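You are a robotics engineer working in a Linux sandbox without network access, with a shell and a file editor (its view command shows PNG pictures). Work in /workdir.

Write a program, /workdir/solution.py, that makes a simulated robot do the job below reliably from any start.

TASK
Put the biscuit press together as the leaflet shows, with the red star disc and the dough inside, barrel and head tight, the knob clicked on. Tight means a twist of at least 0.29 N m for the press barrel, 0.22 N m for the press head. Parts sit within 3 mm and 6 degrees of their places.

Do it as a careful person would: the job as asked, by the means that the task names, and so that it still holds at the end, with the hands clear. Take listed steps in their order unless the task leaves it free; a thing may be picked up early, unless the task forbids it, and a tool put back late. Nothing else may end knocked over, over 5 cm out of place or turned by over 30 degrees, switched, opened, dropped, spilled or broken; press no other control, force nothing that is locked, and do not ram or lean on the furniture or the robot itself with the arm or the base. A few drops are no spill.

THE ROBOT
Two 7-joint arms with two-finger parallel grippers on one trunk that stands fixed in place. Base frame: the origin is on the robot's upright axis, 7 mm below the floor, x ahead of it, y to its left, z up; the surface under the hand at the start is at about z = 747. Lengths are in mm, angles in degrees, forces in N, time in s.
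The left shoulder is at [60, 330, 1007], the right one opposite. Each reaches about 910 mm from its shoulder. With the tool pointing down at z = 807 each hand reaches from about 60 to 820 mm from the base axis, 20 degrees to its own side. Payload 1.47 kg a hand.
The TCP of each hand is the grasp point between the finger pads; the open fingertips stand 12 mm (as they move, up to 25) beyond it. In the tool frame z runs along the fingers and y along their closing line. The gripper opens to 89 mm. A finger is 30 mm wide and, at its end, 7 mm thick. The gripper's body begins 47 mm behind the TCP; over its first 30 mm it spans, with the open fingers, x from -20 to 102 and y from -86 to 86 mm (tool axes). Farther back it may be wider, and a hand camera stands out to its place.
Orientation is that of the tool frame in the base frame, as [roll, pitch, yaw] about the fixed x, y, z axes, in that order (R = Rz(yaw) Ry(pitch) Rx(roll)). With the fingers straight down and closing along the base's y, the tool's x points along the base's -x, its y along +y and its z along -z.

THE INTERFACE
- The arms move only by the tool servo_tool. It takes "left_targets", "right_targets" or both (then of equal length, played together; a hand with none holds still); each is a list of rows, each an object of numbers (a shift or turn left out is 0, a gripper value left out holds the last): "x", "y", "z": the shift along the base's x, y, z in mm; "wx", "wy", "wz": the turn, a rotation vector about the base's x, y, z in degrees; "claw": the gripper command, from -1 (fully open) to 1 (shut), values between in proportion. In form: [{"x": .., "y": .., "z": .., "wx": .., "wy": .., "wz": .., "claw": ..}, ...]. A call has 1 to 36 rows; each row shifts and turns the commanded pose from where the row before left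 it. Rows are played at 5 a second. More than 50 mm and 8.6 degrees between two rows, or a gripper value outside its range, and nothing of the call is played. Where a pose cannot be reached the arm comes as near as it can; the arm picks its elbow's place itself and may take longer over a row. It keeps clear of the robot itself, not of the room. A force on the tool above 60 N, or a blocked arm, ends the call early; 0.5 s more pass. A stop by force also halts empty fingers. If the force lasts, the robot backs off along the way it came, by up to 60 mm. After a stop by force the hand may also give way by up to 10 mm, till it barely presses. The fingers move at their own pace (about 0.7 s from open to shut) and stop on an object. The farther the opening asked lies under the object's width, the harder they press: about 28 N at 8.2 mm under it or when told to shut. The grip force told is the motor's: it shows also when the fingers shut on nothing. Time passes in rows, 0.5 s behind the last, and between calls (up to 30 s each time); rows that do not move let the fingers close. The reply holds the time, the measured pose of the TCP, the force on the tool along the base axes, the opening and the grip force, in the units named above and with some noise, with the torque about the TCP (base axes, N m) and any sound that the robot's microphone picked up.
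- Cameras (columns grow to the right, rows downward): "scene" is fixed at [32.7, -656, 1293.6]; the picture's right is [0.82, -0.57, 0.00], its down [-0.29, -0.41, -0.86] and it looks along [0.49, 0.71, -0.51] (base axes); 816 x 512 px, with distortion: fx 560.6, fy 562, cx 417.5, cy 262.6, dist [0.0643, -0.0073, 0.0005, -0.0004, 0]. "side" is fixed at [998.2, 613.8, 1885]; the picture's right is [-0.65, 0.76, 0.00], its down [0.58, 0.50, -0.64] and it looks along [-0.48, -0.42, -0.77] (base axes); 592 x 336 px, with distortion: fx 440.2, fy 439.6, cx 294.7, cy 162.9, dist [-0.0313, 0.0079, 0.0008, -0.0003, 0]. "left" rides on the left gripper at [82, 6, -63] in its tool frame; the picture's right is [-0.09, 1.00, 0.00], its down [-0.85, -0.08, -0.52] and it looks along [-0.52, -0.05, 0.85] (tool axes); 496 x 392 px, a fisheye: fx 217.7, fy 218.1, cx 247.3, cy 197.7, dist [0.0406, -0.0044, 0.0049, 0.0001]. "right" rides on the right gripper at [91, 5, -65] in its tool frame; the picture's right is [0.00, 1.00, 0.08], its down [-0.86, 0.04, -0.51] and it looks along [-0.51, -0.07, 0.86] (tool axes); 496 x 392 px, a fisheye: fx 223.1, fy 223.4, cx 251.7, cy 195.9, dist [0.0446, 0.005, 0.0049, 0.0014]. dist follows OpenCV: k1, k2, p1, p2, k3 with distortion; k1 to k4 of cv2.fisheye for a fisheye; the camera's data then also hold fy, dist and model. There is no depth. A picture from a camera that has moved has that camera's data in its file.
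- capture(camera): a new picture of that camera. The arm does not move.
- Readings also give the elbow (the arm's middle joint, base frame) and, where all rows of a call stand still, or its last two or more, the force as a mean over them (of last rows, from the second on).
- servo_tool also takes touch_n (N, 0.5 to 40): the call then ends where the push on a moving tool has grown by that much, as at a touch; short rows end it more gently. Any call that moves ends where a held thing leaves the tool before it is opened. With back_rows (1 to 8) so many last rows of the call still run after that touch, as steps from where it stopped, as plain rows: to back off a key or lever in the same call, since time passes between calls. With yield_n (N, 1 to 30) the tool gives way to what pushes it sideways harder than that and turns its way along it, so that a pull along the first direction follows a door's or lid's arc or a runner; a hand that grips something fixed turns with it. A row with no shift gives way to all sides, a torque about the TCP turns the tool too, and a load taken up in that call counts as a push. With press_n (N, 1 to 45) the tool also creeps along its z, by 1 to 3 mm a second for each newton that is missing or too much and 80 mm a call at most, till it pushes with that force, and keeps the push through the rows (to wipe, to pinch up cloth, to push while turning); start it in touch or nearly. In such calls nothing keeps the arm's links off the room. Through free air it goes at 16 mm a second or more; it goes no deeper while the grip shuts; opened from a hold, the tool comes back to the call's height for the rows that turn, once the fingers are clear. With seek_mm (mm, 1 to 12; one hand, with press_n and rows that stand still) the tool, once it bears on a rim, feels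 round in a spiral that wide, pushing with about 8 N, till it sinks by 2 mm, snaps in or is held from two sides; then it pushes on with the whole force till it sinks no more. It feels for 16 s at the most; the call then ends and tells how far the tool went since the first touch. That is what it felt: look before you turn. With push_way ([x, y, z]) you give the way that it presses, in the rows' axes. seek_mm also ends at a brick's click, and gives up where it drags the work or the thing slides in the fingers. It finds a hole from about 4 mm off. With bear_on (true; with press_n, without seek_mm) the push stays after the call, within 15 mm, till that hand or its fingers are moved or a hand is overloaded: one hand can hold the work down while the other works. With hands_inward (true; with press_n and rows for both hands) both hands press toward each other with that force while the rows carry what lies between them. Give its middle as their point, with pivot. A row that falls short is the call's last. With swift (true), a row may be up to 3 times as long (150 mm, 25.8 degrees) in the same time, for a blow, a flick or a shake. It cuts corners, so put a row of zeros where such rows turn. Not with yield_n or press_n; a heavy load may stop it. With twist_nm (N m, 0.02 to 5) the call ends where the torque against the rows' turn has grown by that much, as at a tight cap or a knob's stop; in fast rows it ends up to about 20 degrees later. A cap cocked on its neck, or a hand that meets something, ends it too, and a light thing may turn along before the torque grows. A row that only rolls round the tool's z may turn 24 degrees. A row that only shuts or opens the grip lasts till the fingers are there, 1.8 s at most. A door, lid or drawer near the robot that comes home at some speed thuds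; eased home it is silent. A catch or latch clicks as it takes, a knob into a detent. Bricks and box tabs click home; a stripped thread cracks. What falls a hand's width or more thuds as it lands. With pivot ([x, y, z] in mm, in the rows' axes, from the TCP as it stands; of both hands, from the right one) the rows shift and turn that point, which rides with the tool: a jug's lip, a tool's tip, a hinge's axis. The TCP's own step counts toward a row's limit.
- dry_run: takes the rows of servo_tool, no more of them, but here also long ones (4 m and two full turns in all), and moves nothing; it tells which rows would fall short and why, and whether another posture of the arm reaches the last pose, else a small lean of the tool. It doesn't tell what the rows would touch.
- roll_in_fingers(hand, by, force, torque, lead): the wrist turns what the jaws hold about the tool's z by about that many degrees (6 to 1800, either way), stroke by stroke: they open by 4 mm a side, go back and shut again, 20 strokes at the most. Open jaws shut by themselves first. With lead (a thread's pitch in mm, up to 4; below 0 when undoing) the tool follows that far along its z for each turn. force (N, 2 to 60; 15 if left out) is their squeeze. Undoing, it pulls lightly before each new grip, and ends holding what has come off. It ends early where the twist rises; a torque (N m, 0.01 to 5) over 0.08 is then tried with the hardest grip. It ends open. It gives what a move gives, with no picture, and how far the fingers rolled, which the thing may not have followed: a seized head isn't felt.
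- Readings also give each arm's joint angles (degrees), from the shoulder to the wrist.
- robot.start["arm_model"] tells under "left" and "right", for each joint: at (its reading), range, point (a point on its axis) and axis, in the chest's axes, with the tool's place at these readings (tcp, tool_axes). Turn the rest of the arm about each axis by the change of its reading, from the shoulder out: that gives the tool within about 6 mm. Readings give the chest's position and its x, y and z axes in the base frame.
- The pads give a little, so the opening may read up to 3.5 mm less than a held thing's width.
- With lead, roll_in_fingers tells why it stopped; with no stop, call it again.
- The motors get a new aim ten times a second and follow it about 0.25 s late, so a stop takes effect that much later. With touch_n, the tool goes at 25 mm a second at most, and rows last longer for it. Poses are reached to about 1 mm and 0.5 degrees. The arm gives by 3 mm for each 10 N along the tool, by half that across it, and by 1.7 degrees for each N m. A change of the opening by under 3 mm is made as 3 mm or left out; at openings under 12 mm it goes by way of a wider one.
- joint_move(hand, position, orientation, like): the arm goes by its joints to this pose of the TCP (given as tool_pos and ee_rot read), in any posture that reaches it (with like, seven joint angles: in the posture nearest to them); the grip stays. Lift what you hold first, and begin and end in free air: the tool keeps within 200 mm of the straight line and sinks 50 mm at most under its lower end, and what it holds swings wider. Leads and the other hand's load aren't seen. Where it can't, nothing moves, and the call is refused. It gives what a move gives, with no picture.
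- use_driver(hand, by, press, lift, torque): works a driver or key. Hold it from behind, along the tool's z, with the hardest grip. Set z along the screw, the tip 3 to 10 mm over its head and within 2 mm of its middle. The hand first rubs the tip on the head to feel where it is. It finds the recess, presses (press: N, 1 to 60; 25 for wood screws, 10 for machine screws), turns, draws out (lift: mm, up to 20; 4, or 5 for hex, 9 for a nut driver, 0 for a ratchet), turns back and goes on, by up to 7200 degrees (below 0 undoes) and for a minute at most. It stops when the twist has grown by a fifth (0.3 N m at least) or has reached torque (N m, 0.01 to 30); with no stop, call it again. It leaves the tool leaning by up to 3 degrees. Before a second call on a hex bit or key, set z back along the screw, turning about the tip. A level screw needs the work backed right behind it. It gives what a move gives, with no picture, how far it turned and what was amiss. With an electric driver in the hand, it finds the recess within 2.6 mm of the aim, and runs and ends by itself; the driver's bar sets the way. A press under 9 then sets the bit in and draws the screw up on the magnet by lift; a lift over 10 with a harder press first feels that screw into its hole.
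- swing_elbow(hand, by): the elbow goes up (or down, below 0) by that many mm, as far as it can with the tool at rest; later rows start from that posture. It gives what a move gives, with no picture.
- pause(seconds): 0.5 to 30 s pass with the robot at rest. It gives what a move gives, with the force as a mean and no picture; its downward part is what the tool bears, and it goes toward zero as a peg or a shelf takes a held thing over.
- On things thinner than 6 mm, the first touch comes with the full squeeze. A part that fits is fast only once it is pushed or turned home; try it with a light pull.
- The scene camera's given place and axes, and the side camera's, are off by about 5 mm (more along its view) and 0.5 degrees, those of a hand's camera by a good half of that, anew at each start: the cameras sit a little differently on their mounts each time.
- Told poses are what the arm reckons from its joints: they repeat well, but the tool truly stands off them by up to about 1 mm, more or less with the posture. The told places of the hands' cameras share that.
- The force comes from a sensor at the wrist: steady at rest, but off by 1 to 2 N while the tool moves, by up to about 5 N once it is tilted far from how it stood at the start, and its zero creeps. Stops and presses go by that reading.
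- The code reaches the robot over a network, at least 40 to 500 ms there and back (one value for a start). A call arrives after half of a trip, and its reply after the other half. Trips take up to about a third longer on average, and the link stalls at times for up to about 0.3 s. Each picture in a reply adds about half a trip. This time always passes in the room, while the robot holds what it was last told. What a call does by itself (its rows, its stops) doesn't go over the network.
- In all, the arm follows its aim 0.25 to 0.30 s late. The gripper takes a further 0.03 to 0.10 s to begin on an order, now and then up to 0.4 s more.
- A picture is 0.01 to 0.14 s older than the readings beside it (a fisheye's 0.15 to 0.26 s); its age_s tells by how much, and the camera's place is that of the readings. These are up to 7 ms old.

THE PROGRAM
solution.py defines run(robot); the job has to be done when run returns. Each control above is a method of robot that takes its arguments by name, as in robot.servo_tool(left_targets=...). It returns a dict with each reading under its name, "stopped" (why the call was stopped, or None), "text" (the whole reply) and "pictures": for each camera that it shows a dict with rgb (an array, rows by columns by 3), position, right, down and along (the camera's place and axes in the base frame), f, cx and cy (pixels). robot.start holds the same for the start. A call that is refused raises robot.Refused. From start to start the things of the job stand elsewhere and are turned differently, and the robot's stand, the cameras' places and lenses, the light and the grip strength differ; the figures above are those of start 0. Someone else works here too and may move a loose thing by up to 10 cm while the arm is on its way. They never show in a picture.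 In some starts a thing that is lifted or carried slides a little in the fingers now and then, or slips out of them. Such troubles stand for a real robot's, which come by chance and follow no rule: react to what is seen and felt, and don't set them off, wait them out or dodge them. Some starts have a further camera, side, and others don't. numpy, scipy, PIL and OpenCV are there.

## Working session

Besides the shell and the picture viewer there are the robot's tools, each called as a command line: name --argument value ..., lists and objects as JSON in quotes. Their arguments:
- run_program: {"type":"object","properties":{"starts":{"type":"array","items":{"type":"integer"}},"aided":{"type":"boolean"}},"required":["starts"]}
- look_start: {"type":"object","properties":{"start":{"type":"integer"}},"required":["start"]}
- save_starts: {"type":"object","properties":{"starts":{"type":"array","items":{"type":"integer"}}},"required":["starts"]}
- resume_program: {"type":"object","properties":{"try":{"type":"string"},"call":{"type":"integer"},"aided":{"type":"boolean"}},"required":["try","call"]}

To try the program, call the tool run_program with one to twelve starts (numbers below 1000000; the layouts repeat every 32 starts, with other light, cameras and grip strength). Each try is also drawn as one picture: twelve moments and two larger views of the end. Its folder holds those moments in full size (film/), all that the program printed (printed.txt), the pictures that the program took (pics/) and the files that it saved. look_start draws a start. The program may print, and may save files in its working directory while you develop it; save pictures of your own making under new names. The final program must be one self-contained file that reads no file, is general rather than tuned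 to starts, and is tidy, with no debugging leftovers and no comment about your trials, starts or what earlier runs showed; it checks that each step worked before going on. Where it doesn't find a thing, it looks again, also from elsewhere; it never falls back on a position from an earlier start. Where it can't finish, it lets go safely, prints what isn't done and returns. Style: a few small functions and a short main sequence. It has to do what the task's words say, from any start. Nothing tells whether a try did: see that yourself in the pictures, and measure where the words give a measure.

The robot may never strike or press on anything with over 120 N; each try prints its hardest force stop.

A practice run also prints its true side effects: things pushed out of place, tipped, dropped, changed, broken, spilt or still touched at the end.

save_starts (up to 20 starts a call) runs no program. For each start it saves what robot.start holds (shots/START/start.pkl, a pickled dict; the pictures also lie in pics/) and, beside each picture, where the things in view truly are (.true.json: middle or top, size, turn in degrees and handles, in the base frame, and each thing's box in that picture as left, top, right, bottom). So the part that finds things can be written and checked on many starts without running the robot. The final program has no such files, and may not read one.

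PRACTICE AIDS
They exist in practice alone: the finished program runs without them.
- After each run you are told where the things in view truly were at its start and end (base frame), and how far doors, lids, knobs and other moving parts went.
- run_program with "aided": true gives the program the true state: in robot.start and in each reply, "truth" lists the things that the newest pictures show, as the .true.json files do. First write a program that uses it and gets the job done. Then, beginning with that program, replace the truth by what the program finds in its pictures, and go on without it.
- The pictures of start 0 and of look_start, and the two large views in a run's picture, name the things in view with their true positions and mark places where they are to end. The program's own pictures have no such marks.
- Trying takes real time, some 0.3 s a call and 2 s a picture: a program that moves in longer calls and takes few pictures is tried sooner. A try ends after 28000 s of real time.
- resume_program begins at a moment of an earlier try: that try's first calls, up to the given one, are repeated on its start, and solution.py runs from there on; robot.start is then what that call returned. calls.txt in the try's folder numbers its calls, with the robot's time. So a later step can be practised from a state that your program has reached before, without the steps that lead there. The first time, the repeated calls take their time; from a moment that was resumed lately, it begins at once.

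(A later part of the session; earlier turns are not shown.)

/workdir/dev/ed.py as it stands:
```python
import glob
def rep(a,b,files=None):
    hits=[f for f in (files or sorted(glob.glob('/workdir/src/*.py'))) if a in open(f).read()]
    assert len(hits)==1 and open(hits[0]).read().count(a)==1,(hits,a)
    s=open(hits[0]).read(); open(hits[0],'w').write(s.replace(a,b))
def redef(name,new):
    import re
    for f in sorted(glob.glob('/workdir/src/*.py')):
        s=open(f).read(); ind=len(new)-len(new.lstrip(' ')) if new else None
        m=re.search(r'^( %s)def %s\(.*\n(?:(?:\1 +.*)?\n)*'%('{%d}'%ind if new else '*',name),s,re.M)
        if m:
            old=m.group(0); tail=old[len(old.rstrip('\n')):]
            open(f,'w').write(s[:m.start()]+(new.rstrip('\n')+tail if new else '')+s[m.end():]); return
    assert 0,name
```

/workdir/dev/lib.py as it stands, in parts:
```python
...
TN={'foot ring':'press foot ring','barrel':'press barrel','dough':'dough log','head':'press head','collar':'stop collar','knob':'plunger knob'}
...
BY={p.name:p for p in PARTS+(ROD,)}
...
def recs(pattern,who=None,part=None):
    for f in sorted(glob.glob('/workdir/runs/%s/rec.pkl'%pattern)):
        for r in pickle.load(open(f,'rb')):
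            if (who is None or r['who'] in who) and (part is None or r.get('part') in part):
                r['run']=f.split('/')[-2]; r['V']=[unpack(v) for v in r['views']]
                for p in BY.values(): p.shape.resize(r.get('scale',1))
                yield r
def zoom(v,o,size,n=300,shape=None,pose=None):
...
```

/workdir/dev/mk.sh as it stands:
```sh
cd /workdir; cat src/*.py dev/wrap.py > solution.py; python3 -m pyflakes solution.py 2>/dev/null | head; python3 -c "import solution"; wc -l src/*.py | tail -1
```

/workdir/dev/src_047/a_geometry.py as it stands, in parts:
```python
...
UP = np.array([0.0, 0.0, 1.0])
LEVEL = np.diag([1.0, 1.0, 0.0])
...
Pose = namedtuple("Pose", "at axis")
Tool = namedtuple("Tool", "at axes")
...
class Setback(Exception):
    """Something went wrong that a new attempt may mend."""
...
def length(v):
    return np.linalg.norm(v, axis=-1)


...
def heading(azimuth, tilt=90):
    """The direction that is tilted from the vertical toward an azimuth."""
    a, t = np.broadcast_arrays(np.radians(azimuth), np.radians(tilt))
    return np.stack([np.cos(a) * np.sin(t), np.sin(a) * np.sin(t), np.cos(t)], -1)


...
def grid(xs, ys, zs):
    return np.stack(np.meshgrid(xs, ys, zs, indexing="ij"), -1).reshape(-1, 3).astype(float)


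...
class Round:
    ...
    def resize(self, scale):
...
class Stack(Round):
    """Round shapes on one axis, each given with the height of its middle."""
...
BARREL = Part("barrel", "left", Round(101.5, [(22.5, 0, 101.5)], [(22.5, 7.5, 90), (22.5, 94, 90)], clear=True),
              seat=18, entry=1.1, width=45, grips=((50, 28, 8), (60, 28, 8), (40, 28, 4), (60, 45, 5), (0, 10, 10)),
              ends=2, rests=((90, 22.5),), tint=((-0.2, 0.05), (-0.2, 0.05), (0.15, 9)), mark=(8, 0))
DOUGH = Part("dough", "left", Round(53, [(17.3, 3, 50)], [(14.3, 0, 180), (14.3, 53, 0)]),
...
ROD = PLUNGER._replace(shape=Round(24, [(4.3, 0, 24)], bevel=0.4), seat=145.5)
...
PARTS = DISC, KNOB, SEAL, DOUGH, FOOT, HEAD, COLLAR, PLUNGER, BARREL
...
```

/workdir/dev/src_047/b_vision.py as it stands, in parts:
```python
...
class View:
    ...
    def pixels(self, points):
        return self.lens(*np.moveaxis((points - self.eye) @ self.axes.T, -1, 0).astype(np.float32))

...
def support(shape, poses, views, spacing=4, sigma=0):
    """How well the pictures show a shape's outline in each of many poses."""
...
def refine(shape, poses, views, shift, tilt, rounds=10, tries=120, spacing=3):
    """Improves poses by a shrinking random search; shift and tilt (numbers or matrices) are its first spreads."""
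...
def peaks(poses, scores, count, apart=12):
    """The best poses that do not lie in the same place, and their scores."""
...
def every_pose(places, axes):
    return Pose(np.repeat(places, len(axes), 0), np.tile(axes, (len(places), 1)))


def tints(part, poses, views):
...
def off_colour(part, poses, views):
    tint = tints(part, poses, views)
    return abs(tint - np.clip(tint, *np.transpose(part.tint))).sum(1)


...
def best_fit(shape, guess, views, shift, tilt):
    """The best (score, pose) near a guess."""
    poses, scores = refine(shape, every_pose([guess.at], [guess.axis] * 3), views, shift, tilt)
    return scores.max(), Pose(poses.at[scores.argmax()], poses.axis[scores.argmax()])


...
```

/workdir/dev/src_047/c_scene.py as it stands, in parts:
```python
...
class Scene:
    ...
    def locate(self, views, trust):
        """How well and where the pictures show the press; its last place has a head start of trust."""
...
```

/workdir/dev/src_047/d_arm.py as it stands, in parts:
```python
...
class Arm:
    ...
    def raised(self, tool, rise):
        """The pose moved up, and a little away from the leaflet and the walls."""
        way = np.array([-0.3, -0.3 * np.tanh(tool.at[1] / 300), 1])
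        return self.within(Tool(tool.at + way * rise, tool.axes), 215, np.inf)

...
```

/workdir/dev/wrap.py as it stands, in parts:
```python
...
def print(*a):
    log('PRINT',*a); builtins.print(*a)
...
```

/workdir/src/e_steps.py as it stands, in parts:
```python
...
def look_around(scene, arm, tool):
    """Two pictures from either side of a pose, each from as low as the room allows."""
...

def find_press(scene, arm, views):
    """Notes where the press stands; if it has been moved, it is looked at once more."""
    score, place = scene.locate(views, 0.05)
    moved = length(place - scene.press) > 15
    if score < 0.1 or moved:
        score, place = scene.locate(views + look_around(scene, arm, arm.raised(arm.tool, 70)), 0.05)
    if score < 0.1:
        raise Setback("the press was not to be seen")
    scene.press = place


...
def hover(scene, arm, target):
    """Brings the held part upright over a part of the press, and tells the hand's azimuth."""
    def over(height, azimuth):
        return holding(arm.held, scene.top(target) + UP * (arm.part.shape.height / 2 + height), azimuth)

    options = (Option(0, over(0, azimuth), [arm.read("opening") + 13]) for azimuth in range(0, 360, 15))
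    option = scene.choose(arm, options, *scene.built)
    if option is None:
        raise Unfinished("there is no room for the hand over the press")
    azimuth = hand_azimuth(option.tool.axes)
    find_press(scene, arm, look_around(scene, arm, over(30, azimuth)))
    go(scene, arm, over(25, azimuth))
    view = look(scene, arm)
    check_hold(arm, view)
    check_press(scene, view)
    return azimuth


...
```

run_program --starts '[64,65,68,69,72,73]' --aided true

```text
start 64: the program ran to its end; ended at 1343 s after 752 calls; force stops 0; side effects: none; picture: runs/050_start64/film.png
truly, at the start (base frame, mm): press foot ring middle [552.0, 163.0, 760.0], turned 147.0 degrees; star disc middle [404.0, 450.0, 777.0], turned 91.0 degrees; sealing ring middle [473.0, 385.0, 776.0], turned 90.0 degrees; dough log middle [295.0, 335.0, 764.0], turned 128.0 degrees; plunger middle [422.0, -217.0, 813.0], turned 36.0 degrees; stop collar middle [537.0, -320.0, 770.0], turned -61.0 degrees; press barrel middle [580.0, 221.0, 769.0], turned -77.0 degrees; press head middle [454.0, -103.0, 755.0], turned -13.0 degrees; plunger knob middle [362.0, -323.0, 761.0], turned 165.0 degrees; plunger stand middle [436.0, -228.0, 759.0], turned -106.0 degrees; diamond disc middle [391.0, 392.0, 777.0], turned -105.0 degrees; biscuit press leaflet middle [753.0, -5.0, 879.0], turned -91.0 degrees; disc stand middle [492.0, 427.0, 761.0], turned -105.0 degrees; flower disc middle [423.0, 508.0, 777.0], turned -105.0 degrees
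truly, at the end (base frame, mm): press foot ring middle [424.0, -4.0, 760.0], turned 121.0 degrees; star disc middle [423.0, -5.0, 760.0], turned 74.0 degrees; sealing ring middle [423.0, -5.0, 763.0], turned 74.0 degrees; dough log middle [424.0, -5.0, 788.0], turned 51.0 degrees; plunger middle [425.0, -4.0, 865.0], turned 39.0 degrees; stop collar middle [425.0, -4.0, 880.0], turned -61.0 degrees; press barrel middle [424.0, -4.0, 816.0], turned -69.0 degrees; press head middle [424.0, -4.0, 863.0], turned -53.0 degrees; plunger knob middle [425.0, -4.0, 920.0], turned -154.0 degrees; diamond disc middle [391.0, 392.0, 777.0], turned -105.0 degrees; flower disc middle [423.0, 508.0, 777.0], turned -105.0 degrees; disc stand middle [492.0, 427.0, 761.0], turned -105.0 degrees; plunger stand middle [436.0, -228.0, 759.0], turned -106.0 degrees
set the barrel on: it was not where it had been
The barrel took a twist of 0.58 N m.
The head took a twist of 0.40 N m.
the knob: it slipped from the fingers
set the knob on: it was not in its place
The press is put together.

start 65: the program ran to its end; ended at 1204 s after 789 calls; force stops 0; side effects: none; picture: runs/050_start65/film.png
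truly, at the start (base frame, mm): press foot ring middle [342.0, 7.0, 757.0], turned 102.0 degrees; star disc middle [348.0, 348.0, 774.0], turned 89.0 degrees; sealing ring middle [423.0, 300.0, 772.0], turned -63.0 degrees; dough log middle [493.0, 409.0, 785.0], turned 8.0 degrees; plunger middle [446.0, -152.0, 794.0], turned 179.0 degrees; stop collar middle [326.0, -323.0, 767.0], turned -93.0 degrees; press barrel middle [542.0, 319.0, 781.0], turned 75.0 degrees; press head middle [516.0, -382.0, 768.0], turned -145.0 degrees; plunger knob middle [325.0, -249.0, 773.0], turned 32.0 degrees; diamond disc middle [345.0, 291.0, 774.0], turned -90.0 degrees; disc stand middle [432.0, 348.0, 758.0], turned -90.0 degrees; flower disc middle [345.0, 404.0, 774.0], turned -90.0 degrees; plunger stand middle [426.0, -313.0, 756.0], turned -95.0 degrees; biscuit press leaflet middle [739.0, -30.0, 877.0], turned -79.0 degrees
truly, at the end (base frame, mm): press foot ring middle [343.0, 5.0, 757.0], turned 102.0 degrees; star disc middle [344.0, 5.0, 757.0], turned 88.0 degrees; sealing ring middle [343.0, 6.0, 760.0], turned -77.0 degrees; dough log middle [493.0, 409.0, 785.0], turned 8.0 degrees; plunger middle [446.0, -152.0, 794.0], turned 179.0 degrees; stop collar middle [326.0, -323.0, 767.0], turned -93.0 degrees; press barrel middle [456.0, 180.0, 794.0], turned 105.0 degrees; press head middle [516.0, -382.0, 768.0], turned -145.0 degrees; plunger knob middle [325.0, -249.0, 773.0], turned 32.0 degrees; flower disc middle [345.0, 404.0, 774.0], turned -90.0 degrees; diamond disc middle [345.0, 291.0, 774.0], turned -90.0 degrees; disc stand middle [432.0, 348.0, 758.0], turned -90.0 degrees; plunger stand middle [426.0, -313.0, 756.0], turned -95.0 degrees
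the barrel: it slipped from the fingers
set the barrel on: it was not in its place
set the barrel on: it was not where it had been
set the barrel on: it was not where it had been
set the barrel on: it was not where it had been
set the barrel on: it was not where it had been
set the barrel on: there was no room to take it
set the barrel on: there was no room to take it
set the barrel on: it was not where it had been
Stopped, as 8 attempts failed. Not done: set the barrel on, screw the barrel tight, put the dough in, put the plunger in, set the head on, screw the head tight, put the collar on, hold the rod, set the knob on, click the knob on, check the press.

start 68: the program ran to its end; ended at 1254 s after 701 calls; force stops 0; side effects: none; picture: runs/050_start68/film.png
truly, at the start (base frame, mm): press foot ring middle [463.0, 168.0, 759.0], turned -94.0 degrees; star disc middle [318.0, 374.0, 776.0], turned 64.0 degrees; sealing ring middle [406.0, 326.0, 774.0], turned -100.0 degrees; dough log middle [572.0, 278.0, 773.0], turned -72.0 degrees; plunger middle [545.0, -179.0, 813.0], turned -115.0 degrees; stop collar middle [547.0, -67.0, 754.0], turned 37.0 degrees; press barrel middle [362.0, 502.0, 777.0], turned 142.0 degrees; press head middle [330.0, -276.0, 766.0], turned 29.0 degrees; plunger knob middle [482.0, -161.0, 776.0], turned -92.0 degrees; disc stand middle [405.0, 377.0, 760.0], turned -88.0 degrees; diamond disc middle [323.0, 316.0, 776.0], turned -88.0 degrees; flower disc middle [318.0, 430.0, 776.0], turned -88.0 degrees; plunger stand middle [469.0, -217.0, 759.0], turned -89.0 degrees; biscuit press leaflet middle [747.0, 47.0, 879.0], turned -92.0 degrees
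truly, at the end (base frame, mm): press foot ring middle [437.0, -11.0, 759.0], turned -103.0 degrees; star disc middle [437.0, -10.0, 759.0], turned 40.0 degrees; sealing ring middle [437.0, -10.0, 762.0], turned -126.0 degrees; dough log middle [436.0, -11.0, 787.0], turned -73.0 degrees; plunger middle [437.0, -11.0, 865.0], turned -116.0 degrees; stop collar middle [437.0, -11.0, 880.0], turned 18.0 degrees; press barrel middle [437.0, -11.0, 815.0], turned 83.0 degrees; press head middle [437.0, -11.0, 864.0], turned -21.0 degrees; plunger knob middle [437.0, -11.0, 920.0], turned -92.0 degrees; flower disc middle [318.0, 430.0, 776.0], turned -88.0 degrees; diamond disc middle [323.0, 316.0, 776.0], turned -88.0 degrees; disc stand middle [405.0, 377.0, 760.0], turned -88.0 degrees; plunger stand middle [469.0, -217.0, 759.0], turned -89.0 degrees
set the barrel on: its other end has to go down
The barrel took a twist of 0.53 N m.
The head took a twist of 0.43 N m.
The press is put together.

start 69: the program ran to its end; ended at 1218 s after 673 calls; force stops 0; side effects: none; picture: runs/050_start69/film.png
truly, at the start (base frame, mm): press foot ring middle [402.0, 42.0, 754.0], turned -135.0 degrees; star disc middle [455.0, 481.0, 772.0], turned 71.0 degrees; sealing ring middle [521.0, 412.0, 770.0], turned 69.0 degrees; dough log middle [547.0, 532.0, 784.0], turned 130.0 degrees; plunger middle [596.0, -117.0, 793.0], turned 41.0 degrees; stop collar middle [400.0, -269.0, 764.0], turned 106.0 degrees; press barrel middle [574.0, 252.0, 764.0], turned -169.0 degrees; press head middle [338.0, -314.0, 765.0], turned 17.0 degrees; plunger knob middle [492.0, -282.0, 771.0], turned -88.0 degrees; diamond disc middle [435.0, 428.0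, 772.0], turned -109.0 degrees; disc stand middle [537.0, 454.0, 755.0], turned -109.0 degrees; plunger stand middle [457.0, -237.0, 753.0], turned -79.0 degrees; flower disc middle [472.0, 537.0, 772.0], turned -109.0 degrees
truly, at the end (base frame, mm): press foot ring middle [406.0, 36.0, 754.0], turned -138.0 degrees; star disc middle [405.0, 37.0, 754.0], turned 69.0 degrees; sealing ring middle [405.0, 37.0, 757.0], turned 61.0 degrees; dough log middle [406.0, 37.0, 782.0], turned 133.0 degrees; plunger middle [406.0, 37.0, 862.0], turned 40.0 degrees; stop collar middle [406.0, 37.0, 877.0], turned 105.0 degrees; press barrel middle [406.0, 36.0, 811.0], turned -51.0 degrees; press head middle [406.0, 36.0, 860.0], turned -90.0 degrees; plunger knob middle [406.0, 37.0, 918.0], turned -86.0 degrees; diamond disc middle [435.0, 428.0, 772.0], turned -109.0 degrees; flower disc middle [472.0, 537.0, 772.0], turned -109.0 degrees; plunger stand middle [457.0, -237.0, 753.0], turned -79.0 degrees; disc stand middle [537.0, 454.0, 755.0], turned -109.0 degrees
The barrel took a twist of 0.51 N m.
The head took a twist of 0.42 N m.
The press is put together.

start 72: the program ran to its end; ended at 1104 s after 716 calls; force stops 0; side effects: none; picture: runs/050_start72/film.png
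truly, at the start (base frame, mm): press foot ring middle [500.0, -90.0, 762.0], turned 153.0 degrees; star disc middle [542.0, 228.0, 778.0], turned -94.0 degrees; sealing ring middle [633.0, 186.0, 777.0], turned -85.0 degrees; dough log middle [477.0, 168.0, 775.0], turned 126.0 degrees; plunger middle [476.0, -303.0, 814.0], turned 51.0 degrees; stop collar middle [581.0, -348.0, 771.0], turned 95.0 degrees; press barrel middle [746.0, 218.0, 785.0], turned 143.0 degrees; press head middle [473.0, -361.0, 772.0], turned 70.0 degrees; plunger knob middle [569.0, -515.0, 762.0], turned 78.0 degrees; diamond disc middle [550.0, 168.0, 778.0], turned -85.0 degrees; flower disc middle [538.0, 286.0, 778.0], turned -85.0 degrees; plunger stand middle [577.0, -310.0, 761.0], turned -106.0 degrees; disc stand middle [633.0, 236.0, 762.0], turned -85.0 degrees
truly, at the end (base frame, mm): press foot ring middle [547.0, -5.0, 762.0], turned 152.0 degrees; star disc middle [547.0, -5.0, 761.0], turned -109.0 degrees; sealing ring middle [547.0, -5.0, 764.0], turned -96.0 degrees; dough log middle [546.0, -5.0, 789.0], turned 111.0 degrees; plunger middle [547.0, -4.0, 866.0], turned 51.0 degrees; stop collar middle [547.0, -3.0, 881.0], turned 95.0 degrees; press barrel middle [547.0, -5.0, 817.0], turned 20.0 degrees; press head middle [547.0, -5.0, 864.0], turned 29.0 degrees; plunger knob middle [547.0, -4.0, 921.0], turned 75.0 degrees; flower disc middle [538.0, 286.0, 778.0], turned -85.0 degrees; plunger stand middle [577.0, -310.0, 761.0], turned -106.0 degrees; diamond disc middle [550.0, 168.0, 778.0], turned -85.0 degrees; disc stand middle [633.0, 236.0, 762.0], turned -85.0 degrees
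set the barrel on: its other end has to go down
The barrel took a twist of 0.47 N m.
The head took a twist of 0.52 N m.
The press is put together.

start 73: the program ran to its end; ended at 1004 s after 537 calls; force stops 0; side effects: none; picture: runs/050_start73/film.png
truly, at the start (base frame, mm): press foot ring middle [587.0, 116.0, 745.0], turned 115.0 degrees; star disc middle [407.0, 443.0, 762.0], turned -72.0 degrees; sealing ring middle [503.0, 421.0, 761.0], turned -71.0 degrees; dough log middle [630.0, 336.0, 758.0], turned 58.0 degrees; plunger middle [502.0, -108.0, 797.0], turned -117.0 degrees; stop collar middle [667.0, -69.0, 739.0], turned -71.0 degrees; press barrel middle [408.0, 255.0, 754.0], turned -7.0 degrees; press head middle [452.0, -330.0, 740.0], turned 15.0 degrees; plunger knob middle [377.0, -147.0, 746.0], turned -173.0 degrees; diamond disc middle [420.0, 387.0, 762.0], turned -74.0 degrees; disc stand middle [489.0, 468.0, 746.0], turned -74.0 degrees; flower disc middle [387.0, 499.0, 762.0], turned -74.0 degrees; plunger stand middle [572.0, -158.0, 744.0], turned -126.0 degrees; biscuit press leaflet middle [812.0, 160.0, 865.0], turned -89.0 degrees
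truly, at the end (base frame, mm): press foot ring middle [473.0, 32.0, 745.0], turned 115.0 degrees; star disc middle [473.0, 32.0, 745.0], turned -87.0 degrees; sealing ring middle [474.0, 32.0, 748.0], turned -88.0 degrees; dough log middle [630.0, 336.0, 758.0], turned 58.0 degrees; plunger middle [498.0, -109.0, 797.0], turned -125.0 degrees; stop collar middle [667.0, -69.0, 739.0], turned -71.0 degrees; press barrel middle [536.0, 238.0, 754.0], turned -150.0 degrees; press head middle [452.0, -330.0, 740.0], turned 15.0 degrees; plunger knob middle [376.0, -146.0, 746.0], turned -172.0 degrees; diamond disc middle [420.0, 387.0, 762.0], turned -74.0 degrees; flower disc middle [387.0, 499.0, 762.0], turned -74.0 degrees; disc stand middle [489.0, 468.0, 746.0], turned -74.0 degrees; plunger stand middle [572.0, -158.0, 744.0], turned -126.0 degrees
set the barrel on: it did not go in
set the barrel on: it did not go in
set the barrel on: it did not go in
set the barrel on: it did not go in
set the barrel on: it did not go in
set the barrel on: it did not go in
set the barrel on: it did not go in
set the barrel on: it did not go in
Stopped, as 8 attempts failed. Not done: set the barrel on, screw the barrel tight, put the dough in, put the plunger in, set the head on, screw the head tight, put the collar on, hold the rod, set the knob on, click the knob on, check the press.
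```

```bash
cd /workdir; grep -A28 "barrel: it slipped" runs/050_start65/log.txt | cut -c1-170 | grep -v choose | head -22; echo; grep -n -A16 "hover.*z \[.* -0.6\]" runs/050_start73/log.txt | cut -c1-170 | head -24; grep "hook\|hold barrel" runs/050_start73/log.txt | cut -c1-110| head -12; head -1 runs/050_start73/log.txt
```

```text
 166 287 PRINT the barrel: it slipped from the fingers
 175 302   press is_seated 2 0.33 d [ 0.6 -0.8] err [1.1 0.6]
 175 302   UNSEEN is_seated barrel s 0.01 oc 0.22 d [0. 0. 0.] err [-111.9 -174.4   22.6] tilt 0/180
 189 318   SEARCH barrel 4 0.38 [281.9 276.1 769.6] [-174.1   96.1  -24.4] tilt 85/180
 243 396   SEARCH barrel 20 0.35 [ 254.1 -411.5  768.5] [-201.9 -591.5  -25.5] tilt 97/180
 243 396 PRINT set the barrel on: it was not in its place
 251 415   UNSEEN pick barrel s 0.02 oc 0.07 d [0. 0. 0.] err [-201.9 -591.5  -25.5] tilt 97/180
 268 440   SEARCH barrel 4 0.20 [ 257.6 -409.8  766.6] [-198.4 -589.8  -27.4] tilt 94/180
 323 515   SEARCH barrel 20 0.27 [260.  -52.2 765.1] [-196.  -232.2  -28.9] tilt 87/180
 323 515 PRINT set the barrel on: it was not where it had been
 326 530      servo left [318.0, -159.1, 935.3] F [0.0, -0.5, 0.4]  {'left hand out of reach, approached as far as the arm can': 'row 4 (row 4: the arm is stretched; shor
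 331 535   UNSEEN pick barrel s -0.01 oc 0.11 d [0. 0. 0.] err [-196.  -232.2  -28.9] tilt 87/180
 348 557   SEARCH barrel 4 0.30 [249.7 250.4 769.4] [-206.3   70.4  -24.6] tilt 88/180
 402 632   SEARCH barrel 20 0.25 [283.3 381.1 769.7] [-172.7  201.1  -24.3] tilt 83/180
 402 632 PRINT set the barrel on: it was not where it had been
 410 651   UNSEEN pick barrel s -0.00 oc 0.08 d [0. 0. 0.] err [-172.7  201.1  -24.3] tilt 83/180
 427 674   SEARCH barrel 4 0.53 [455.8 178.8 792.9] [-0.2 -1.2 -1.1] tilt 1/180
 481 751   SEARCH barrel 20 0.32 [ 251.5 -365.8  764.5] [-204.5 -545.8  -29.5] tilt 86/180
 481 751 PRINT set the barrel on: it was not where it had been
 489 769   UNSEEN pick barrel s 0.03 oc 0.05 d [0. 0. 0.] err [-204.5 -545.8  -29.5] tilt 86/180
 506 794   SEARCH barrel 4 0.32 [ 493.  -393.4  800.6] [  37.  -573.4    6.6] tilt 7/180
 560 866   SEARCH barrel 20 0.24 [ 519.1 -172.2  749.4] [  63.1 -352.2  -44.6] tilt 83/180

54: 187 344   choose hover cost -0.4 [475.5  43.4 839.1] x [-0.2 -0.6  0.8] z [-0.2 -0.7 -0.6] [57.1] gaps [30. 30. 30.]
55- 194 356   press hover 2 0.06 d [1.6 1.3] err [1.1 1.6]
56- 200 364   press hover 4 0.11 d [ 101.3 -111.7] err [ 100.8 -111.4]
57- 203 369   see check_hold barrel s 0.88 oc 1.14 d [-0.6  0.2 -2.2] err [-0.5  0.5 -2.9] tilt 2/0
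58- 203 369   press hover 1 0.00 d [0. 3.] err [ 100.8 -108.4]
59- 205 375   feel False  short [0.8 0.1 0.4] held err [ 0.8  0.3 -1. ] 0
60- 205 375   hook depth 0.0
61- 207 379   feel False  short [-0.6 -0.2  0.3] held err [ 0.4 -0.1 -1.1] 0
62- 207 379   hook depth 0.0
63- 208 381   choose lay_down cost 0.6 [512.7 256.5 765.6] x [-0.7  0.4 -0.6] z [ 0.6 -0.3 -0.8] [57.1] gaps [ 7.9  8.5 28.2]
64- 212 398   feel True  short [ 0.1 -0.2  8.5] held err [ 1.1 -0.4  0.4] 90
65- 214 401 PRINT set the barrel on: it did not go in
66- 215 403   choose plan_grasp cost 0.2 [512.6 256.5 766.5] x [ 0.7 -0.4  0.6] z [ 0.6 -0.3 -0.8] [60.1 44.1] gaps [ 7.2 30.  30. ]
67- 223 416   see pick barrel s 1.01 oc 0.00 d [-2.  -3.  -1.2] err [ 0.  -0.5 -0.8] tilt 90/90
68- 223 416   choose plan_grasp cost 0.4 [510.6 253.5 765.3] x [ 0.7 -0.4  0.6] z [ 0.6 -0.3 -0.8] [60.1 44.1] gaps [ 6. 30. 30.]
69- 228 423   see pick barrel s 1.03 oc 0.00 d [-0.7  0.4  0.7] err [-0.7 -0.1 -0.2] tilt 89/90
70- 229 428   feel False  short [ 0.9 -1.1 -0. ]
--
72: 231 431   choose hover cost -1.1 [576.9 -67.8 838.1] x [ 0.2  0.6 -0.8] z [-0.2 -0.7 -0.6] [56.5] gaps [23.8 30.  30. ]
73- 238 444   press hover 2 0.18 d [79.  31.8] err [179.8 -79.6]
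74- 245 454   press hover 4 0.23 d [-67.8 -26.9] err [  33.  -138.3]
75- 249 460   see check_hold barrel s 0.85 oc 0.00 d [-0.8 -3.5  6.5] err [-0.  -1.3  0.3] tilt 7/7
76- 249 460   press hover 1 0.14 d [-1.7 -1. ] err [  31.2 -139.3]
77- 252 467   feel True  short [-0.2  0.2 13. ] held err [-0.3 -0.7  0.6] 1
 203 369   see check_hold barrel s 0.88 oc 1.14 d [-0.6  0.2 -2.2] err [-0.5  0.5 -2.9] tilt 2/0
 205 375   hook depth 0.0
 207 379   hook depth 0.0
 249 460   see check_hold barrel s 0.85 oc 0.00 d [-0.8 -3.5  6.5] err [-0.  -1.3  0.3] tilt 7/7
 255 471   hook depth 0.0
 261 481   hook depth 0.0
 292 543   see check_hold barrel s 0.94 oc 0.00 d [ 0.2 -1.6  2.1] err [ 0.7 -1.7  0.8] tilt 4/4
 297 553   hook depth 0.0
 303 563   hook depth 0.0
 342 636   see check_hold barrel s 0.98 oc 0.00 d [-0.4 -0.8  0.8] err [-0.  -0.8  0.2] tilt 0/0
 347 646   hook depth 0.0
 353 656   hook depth 0.0
  54  84 scene table 731.6 scale 0.98 {'left': array([-0.7,  1.9, -1.5,  0. , -0.1, -0. ]), 'right': array([ 2. , -0.4, -0.2,  0.1, -0. ,  0.1])} true table [732.0, 761.0]
```

```bash
cd /workdir/dev && cat mont.py | head -20; cat > t8.py <<'EOF'
from lib import *
ims=[]
for r in recs('050_start73',['press']):
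    if r['n'] in(194,200):
        for v in r['V'][-2:]:
            im=v.rgb.astype(np.uint8)[:,:,::-1].copy(); im[v.free==0]=(im[v.free==0]*.6).astype(np.uint8); u,w=v.pixels(r['true'][None]); cv2.circle(im,(int(u[0]),int(w[0])),4,(0,0,255),1); ims.append(cv2.resize(im,(380,300)))
for r in recs('050_start65',['search']):
    if r['n'] in(189,243):
        P=Pose(r['true'][None],UP[None])
        print(r['n'],[round(float(support(BARREL.shape,P,[v],2)[0]),2) for v in r['V']],best_fit(BARREL.shape,Pose(r['true'],UP),r['V'],1.5,1),tints(BARREL,P,r['V'])*100,off_colour(BARREL,P,r['V'])*100)
    if r['n']==189: ims+=[cv2.resize(zoom(v,r['true'],200),(380,300)) for v in r['V']]
cv2.imwrite('../v/s.png',np.vstack([np.hstack(ims[:4]),np.hstack(ims[4:])]))
EOF
python3 t8.py
```

```text
import cv2,numpy as np,sys
def mont(files,out,cols=3,scale=1.0,labels=True):
    ims=[]
    for f in files:
        im=cv2.imread(f) if isinstance(f,str) else f
        if scale!=1: im=cv2.resize(im,None,fx=scale,fy=scale,interpolation=cv2.INTER_CUBIC if scale>1 else cv2.INTER_AREA)
        if labels and isinstance(f,str): cv2.putText(im,'/'.join(f.split('/')[-3:]),(3,12),0,0.45,(0,255,255),1)
        ims.append(im)
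    h=max(i.shape[0] for i in ims);w=max(i.shape[1] for i in ims)
    rows=(len(ims)+cols-1)//cols
    M=np.zeros((rows*h,cols*w,3),np.uint8)
    for k,i in enumerate(ims): M[k//cols*h:k//cols*h+i.shape[0],k%cols*w:k%cols*w+i.shape[1]]=i
    cv2.imwrite(out,M)
if __name__=='__main__':
    mont(sys.argv[4:],sys.argv[1],int(sys.argv[2]),float(sys.argv[3]))
189 [0.6, 0.38, 0.46, 0.43] (np.float64(0.645502573303765), Pose(at=array([455.6, 179.3, 793.5]), axis=array([ 0., -0.,  1.]))) [[-5.  -4.1 -6.3]] [21.3]
243 [0.6, 0.38, 0.46, 0.43, 0.33, 0.39, 0.26, 0.28, 0.0, 0.0, 0.19, 0.26, 0.02, 0.29, 0.18, 0.0, 0.0, 0.0, 0.0, 0.11] (np.float64(0.5924070062576253), Pose(at=array([455.6, 179.8, 793.7]), axis=array([ 0., -0.,  1.]))) [[-4.7 -2.8 -8.7]] [23.7]
```

View /workdir/v/s.png

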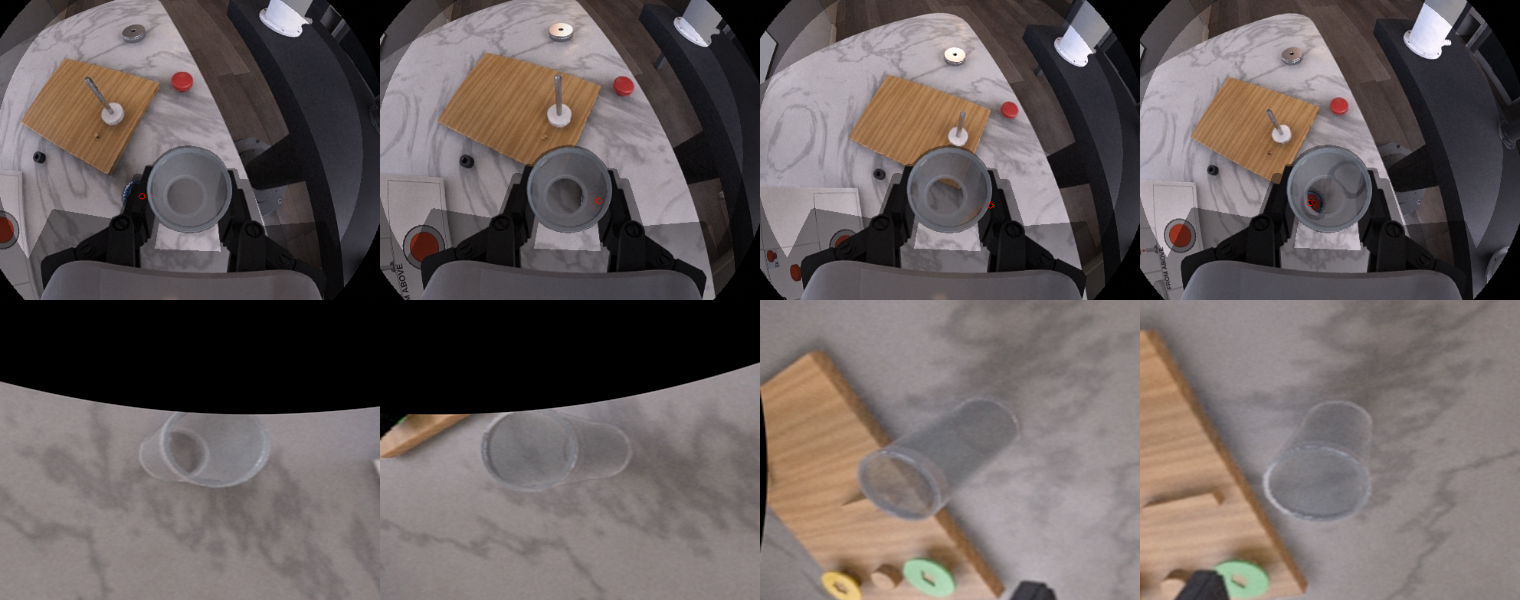

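```bash
cd /workdir/dev && cat > t8.py <<'EOF'
from lib import *
import collections
st=collections.defaultdict(list); T=[]
for run in sorted(glob.glob('/workdir/runs/04[37]_*')+glob.glob('/workdir/runs/050_*')):
  for r in recs(run.split('/')[-1],['survey','press','pick']):
    if r['who']=='survey': tr=r['truth']; continue
    if r['who']=='pick':
        if r['part']=='barrel' and r['result'] and len(r['V'])==2: T.append(tints(BARREL,Pose(r['result'][0][None],r['result'][1][None]),r['V'])[0])
        continue
    if length((r['true']-r['press'])[:2])>110 or r['run']=='050_start73' or (r['run']=='043_start42' and r['n']>250): continue
    shown=[ROD if n=='plunger' else BY[n] if n!='barrel' else BARREL for n in r['built'] if n not in('star disc','sealing ring','dough')]
    for p in shown: p.shape.resize(r['scale'])
    S=Stack([(p.shape,p.seat*r['scale']+p.shape.height/2+r['lift'].get(p.name,0)) for p in shown])
    steps=np.arange(-114,115,3); P=r['press']+grid(steps,steps,[0]); P=P[length((P-r['true'])[:,:2])>20]
    for p in PARTS:
        t=tr.get(TN.get(p.name,p.name))
        if t and p.name not in r['built']: P=P[length((P-t['centre'])[:,:2])>35]
    P=every_pose(P,[UP]); P,_=peaks(P,support(S,P,r['V'],5,1),4,5); P,s=refine(S,P,r['V'],1.5*LEVEL,0,5,40); s=s[length((P.at-r['true'])[:,:2])>15]
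    t=refine(S,Pose(np.r_[r['true'][:2],r['table']],UP),r['V'],1.5*LEVEL,0,5,40)[1][0]
    st[r['by'],len(r['V']),r['built'][-1]].append((t,s.max(initial=0)))
np.set_printoptions(precision=2)
for k,v in sorted(st.items()): v=np.array(v); print(k,len(v),'true',np.sort(v[:,0])[:3],'false',np.sort(v[:,1])[-2:],'margin %.2f'%(v[:,0]-v[:,1]).min())
T=np.array(T); print(T.min(0),T.max(0),np.sort(T[:,2])[:6])
EOF
timeout 570 python3 t8.py
```

```text
('hover', 1, 'barrel') 13 true [0.27 0.35 0.36] false [0.21 0.22] margin 0.10
('hover', 1, 'collar') 14 true [0.19 0.2  0.2 ] false [0.14 0.14] margin 0.08
('hover', 1, 'dough') 13 true [0.13 0.14 0.16] false [0.16 0.17] margin -0.02
('hover', 1, 'foot ring') 31 true [0.19 0.2  0.21] false [0.21 0.23] margin 0.06
('hover', 1, 'head') 13 true [0.19 0.2  0.22] false [0.14 0.16] margin 0.06
('hover', 1, 'plunger') 15 true [0.17 0.18 0.2 ] false [0.18 0.18] margin 0.03
('hover', 1, 'sealing ring') 18 true [0.31 0.34 0.39] false [0.28 0.28] margin 0.06
('hover', 1, 'star disc') 15 true [0.28 0.31 0.31] false [0.21 0.21] margin 0.12
('hover', 2, 'barrel') 13 true [0.43 0.47 0.47] false [0.22 0.24] margin 0.28
('hover', 2, 'collar') 14 true [0.21 0.24 0.26] false [0.13 0.13] margin 0.14
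('hover', 2, 'dough') 13 true [0.24 0.24 0.33] false [0.17 0.19] margin 0.05
('hover', 2, 'foot ring') 31 true [0.39 0.41 0.41] false [0.18 0.2 ] margin 0.26
('hover', 2, 'head') 13 true [0.26 0.28 0.3 ] false [0.14 0.15] margin 0.13
('hover', 2, 'plunger') 15 true [0.28 0.29 0.35] false [0.15 0.16] margin 0.11
('hover', 2, 'sealing ring') 18 true [0.37 0.39 0.41] false [0.23 0.26] margin 0.20
('hover', 2, 'star disc') 15 true [0.36 0.43 0.43] false [0.2 0.2] margin 0.28
('is_seated', 2, 'barrel') 28 true [0.33 0.33 0.37] false [0.2 0.2] margin 0.20
('is_seated', 2, 'collar') 14 true [0.27 0.29 0.3 ] false [0.14 0.14] margin 0.14
('is_seated', 2, 'dough') 13 true [0.39 0.39 0.41] false [0.18 0.2 ] margin 0.21
('is_seated', 2, 'head') 26 true [0.26 0.26 0.26] false [0.14 0.15] margin 0.12
('is_seated', 2, 'knob') 27 true [0.23 0.26 0.27] false [0.13 0.14] margin 0.11
('is_seated', 2, 'plunger') 13 true [0.26 0.28 0.32] false [0.17 0.19] margin 0.09
('is_seated', 2, 'sealing ring') 15 true [0.39 0.46 0.47] false [0.16 0.17] margin 0.29
('is_seated', 2, 'star disc') 17 true [0.43 0.48 0.49] false [0.22 0.25] margin 0.29
('steady', 1, 'barrel') 13 true [0.34 0.36 0.36] false [0.34 0.38] margin 0.02
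('steady', 1, 'head') 14 true [0.22 0.27 0.29] false [0.35 0.36] margin -0.05
('steady', 2, 'barrel') 13 true [0.34 0.4  0.41] false [0.26 0.28] margin 0.14
('steady', 2, 'head') 14 true [0.18 0.25 0.29] false [0.2  0.23] margin 0.09
('take_top', 1, 'barrel') 13 true [0.31 0.38 0.38] false [0.21 0.22] margin 0.15
('take_top', 1, 'collar') 13 true [0.28 0.29 0.3 ] false [0.13 0.14] margin 0.17
('take_top', 1, 'head') 13 true [0.27 0.29 0.31] false [0.19 0.21] margin 0.10
('take_top', 1, 'knob') 13 true [0.25 0.25 0.25] false [0.13 0.13] margin 0.12
('take_top', 2, 'barrel') 13 true [0.34 0.4  0.42] false [0.18 0.18] margin 0.22
('take_top', 2, 'collar') 13 true [0.32 0.33 0.34] false [0.12 0.12] margin 0.20
('take_top', 2, 'head') 13 true [0.29 0.32 0.33] false [0.15 0.15] margin 0.17
('take_top', 2, 'knob') 13 true [0.26 0.28 0.29] false [0.13 0.13] margin 0.14
[-0.18 -0.15  0.02] [ 0.   -0.01  0.99] [0.02 0.13 0.2  0.21 0.21 0.22]
```

```bash
cd /workdir/dev && cat > p8.py <<'EOF'
from ed import *
rep('(-0.2, 0.05), (0.15, 9)), mark=(8, 0))','(-0.2, 0.05), (-0.1, 9)), mark=(8, 0))')
redef('find_press','''def find_press(scene, arm, views):
    """Notes where the press stands; if it seems to have been moved, it is looked at once more."""
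    score, place = scene.locate(views, 0.05)
    if score < 0.15 or length(place - scene.press) > 15:
        score, place = scene.locate(views + look_around(scene, arm, arm.raised(arm.tool, 70)), 0.12)
    if score < 0.15:
        raise Setback("the press was not to be seen")
    scene.press = place
''')
rep('''    find_press(scene, arm, look_around(scene, arm, over(30, azimuth)))
''','''    at, axes = over(30, azimuth)
    aside = heading(azimuth) * 100 * max(arm.held.axis[0], 0)  # lets a camera over the load see past it
    find_press(scene, arm, look_around(scene, arm, Tool(at - aside, axes)))
''')
EOF
python3 p8.py; sh mk.sh; cat t5.py | head -30; (timeout 560 python3 t5.py 0 > /tmp/a0 & timeout 560 python3 t5.py 1 > /tmp/a1; wait); cat /tmp/a0 /tmp/a1 | cut -c1-200
```

```text
 1390 total
from lib import *
exec(open('/workdir/src/c_scene.py').read())
for f in sorted(glob.glob('../data/*.pkl'))[int(sys.argv[1])::2]:
    d=pickle.load(open(f,'rb')); tr=d['truth']; t=time.time()
    for p in PARTS: p.shape.resize(1)
    V=[View(c,c['hand'],Tool(c['p'],c['R']),c['o']) for c in d['views']]
    S=Scene(V); line='%-4s sc %.2f %.3f'%(f[8:-4],S.scale,(tr['press barrel']['size'][2]+tr['plunger']['size'][2]+tr['press foot ring']['size'][0]+tr['press head']['size'][0])/(101.5+102.5+56+55.2))
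    for b,n in zip(S.boards,('disc stand','plunger stand')): line+=' b%.0f/%.0f'%(length((b.at-tr[n]['centre'])[:2]),min(angle(b.axis,heading(tr[n]['yaw'])),angle(-b.axis,heading(tr[n]['yaw']))))
    for part in PARTS:
        T=tr[TN.get(part.name,part.name)]; p=S.loose[part]; e=p.at-T['centre']; dt=abs(angle(p.axis,UP)-T['tilt'])
        if part.ends==2: dt=min(dt,abs(180-angle(p.axis,UP)-T['tilt']))
        line+='|%s %3.0f %.1f %+.1f %2.0f'%(part.name[:2],100*support(part.shape,Pose(p.at[None],p.axis[None]),V,2)[0],length(e[:2]),e[2],dt)
    print(line,round(time.time()-t),flush=True)
108  sc 0.98 0.984 b2/0 b3/1|st 103 0.4 +0.6  5|kn  79 0.9 -0.9  7|se  98 0.5 +1.4  2|do  83 0.9 +2.0  2|fo  76 1.5 -0.9  0|he  78 1.7 -1.9  7|co  61 0.9 -0.7  4|pl  88 1.4 -0.3  1|ba  61 1.7 -5.1  6 
35   sc 0.96 0.958 b3/0 b2/0|st 106 0.3 +0.6  7|kn  86 1.3 +0.4 11|se  96 0.5 -0.8  9|do  95 0.4 +0.3  1|fo  77 0.5 -1.5  2|he  78 1.4 -2.3  6|co  86 0.8 +0.1  7|pl  54 3.6 +0.5  3|ba  55 2.8 -1.0  0 
39   sc 0.97 0.964 b6/0 b1/0|st 103 0.3 +0.0  7|kn  77 0.5 -0.9  1|se 102 1.0 -0.6  4|do  98 0.5 +1.4  1|fo  68 0.2 -1.2  0|he  80 0.9 -0.9  8|co  89 1.0 -0.1  1|pl  83 0.8 +2.3  1|ba  97 0.3 -0.3  2 
51   sc 0.97 0.964 b5/0 b1/0|st 110 0.4 -1.1 12|kn  93 0.3 -1.1  4|se  96 0.7 +1.4  6|do  92 0.2 +0.5  0|fo  85 0.2 -1.3  1|he  97 0.5 -1.5  4|co 102 0.2 -0.3  2|pl 106 0.1 +2.8  0|ba  58 1.9 -1.1  3 
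55   sc 1.03 1.034 b5/1 b1/0|st 111 0.5 +0.2  1|kn  88 0.8 +0.6  3|se 100 1.2 +0.5  2|do  74 0.9 +1.5  2|fo  83 0.9 -0.3  2|he  91 0.6 -0.2  1|co  93 0.3 -1.1  1|pl 105 0.6 -0.3  0|ba  83 1.2 +1.7  1 
62   sc 0.99 0.996 b1/0 b1/0|st 102 0.9 -1.8  5|kn  86 0.1 +0.5  8|se  95 0.7 +0.2  3|do  77 1.1 +1.1  0|fo  78 0.3 -0.5  1|he  94 0.4 +0.3  2|co 105 0.5 +0.4  1|pl 113 0.7 +1.2  0|ba  85 1.4 -0.7  0 
32   sc 0.99 0.996 b4/0 b3/0|st 104 0.9 +1.1  3|kn  89 0.6 -0.9  1|se 104 0.8 +1.0  1|do  78 1.9 +0.7  1|fo  77 1.0 -0.2  1|he 118 1.4 +0.9  1|co  86 1.6 -0.5  8|pl 105 1.4 +1.0  1|ba  79 1.1 -0.9  0 
36   sc 1.00 1.003 b1/0 b1/0|st 105 0.1 +0.1  2|kn  84 0.4 -1.0  7|se 111 0.2 +0.9  2|do 108 0.4 -0.1  0|fo  92 1.0 -0.4  1|he  93 0.4 +0.0  0|co 103 0.6 -2.0  3|pl 112 0.6 -0.0  1|ba  74 0.5 +0.7  1 
48   sc 0.99 1.003 b3/1 b1/0|st 111 0.2 -0.2  1|kn  82 1.8 +0.3  6|se 108 0.6 +0.4  1|do  82 0.9 +0.4  0|fo  72 0.2 -2.0  0|he  90 1.2 -0.9  1|co  86 1.1 -1.1  2|pl  92 0.8 -2.7  1|ba  86 0.6 -2.0  1 
52   sc 0.98 0.984 b2/1 b2/0|st 114 0.5 -0.8  3|kn  76 0.9 -0.4  3|se 102 0.7 -0.3  1|do  88 0.5 -0.2  1|fo  77 0.5 -3.0  3|he 104 0.3 -0.8  1|co  88 0.9 -1.7  1|pl 108 0.8 +0.1  1|ba  82 0.6 -1.7  0 
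58   sc 0.99 0.996 b1/0 b1/0|st 107 0.8 +0.4  3|kn  85 0.5 -0.6  3|se 102 0.6 -0.6  4|do  69 0.8 +0.3  1|fo  73 0.7 -1.5  1|he  97 1.6 -0.7  1|co  93 1.3 -0.7  1|pl 104 0.7 +1.4  0|ba  64 0.7 -0.4  1 
63   sc 0.98 0.984 b4/0 b2/0|st  86 0.5 +0.2  4|kn  77 0.9 -0.3  3|se  97 1.0 +1.0  0|do  80 1.1 -0.7  0|fo  96 0.7 -1.2  2|he 125 0.5 -0.6  1|co  84 0.3 -1.0  1|pl 109 0.3 -0.1  0|ba  70 2.5 -3.7  3 
```

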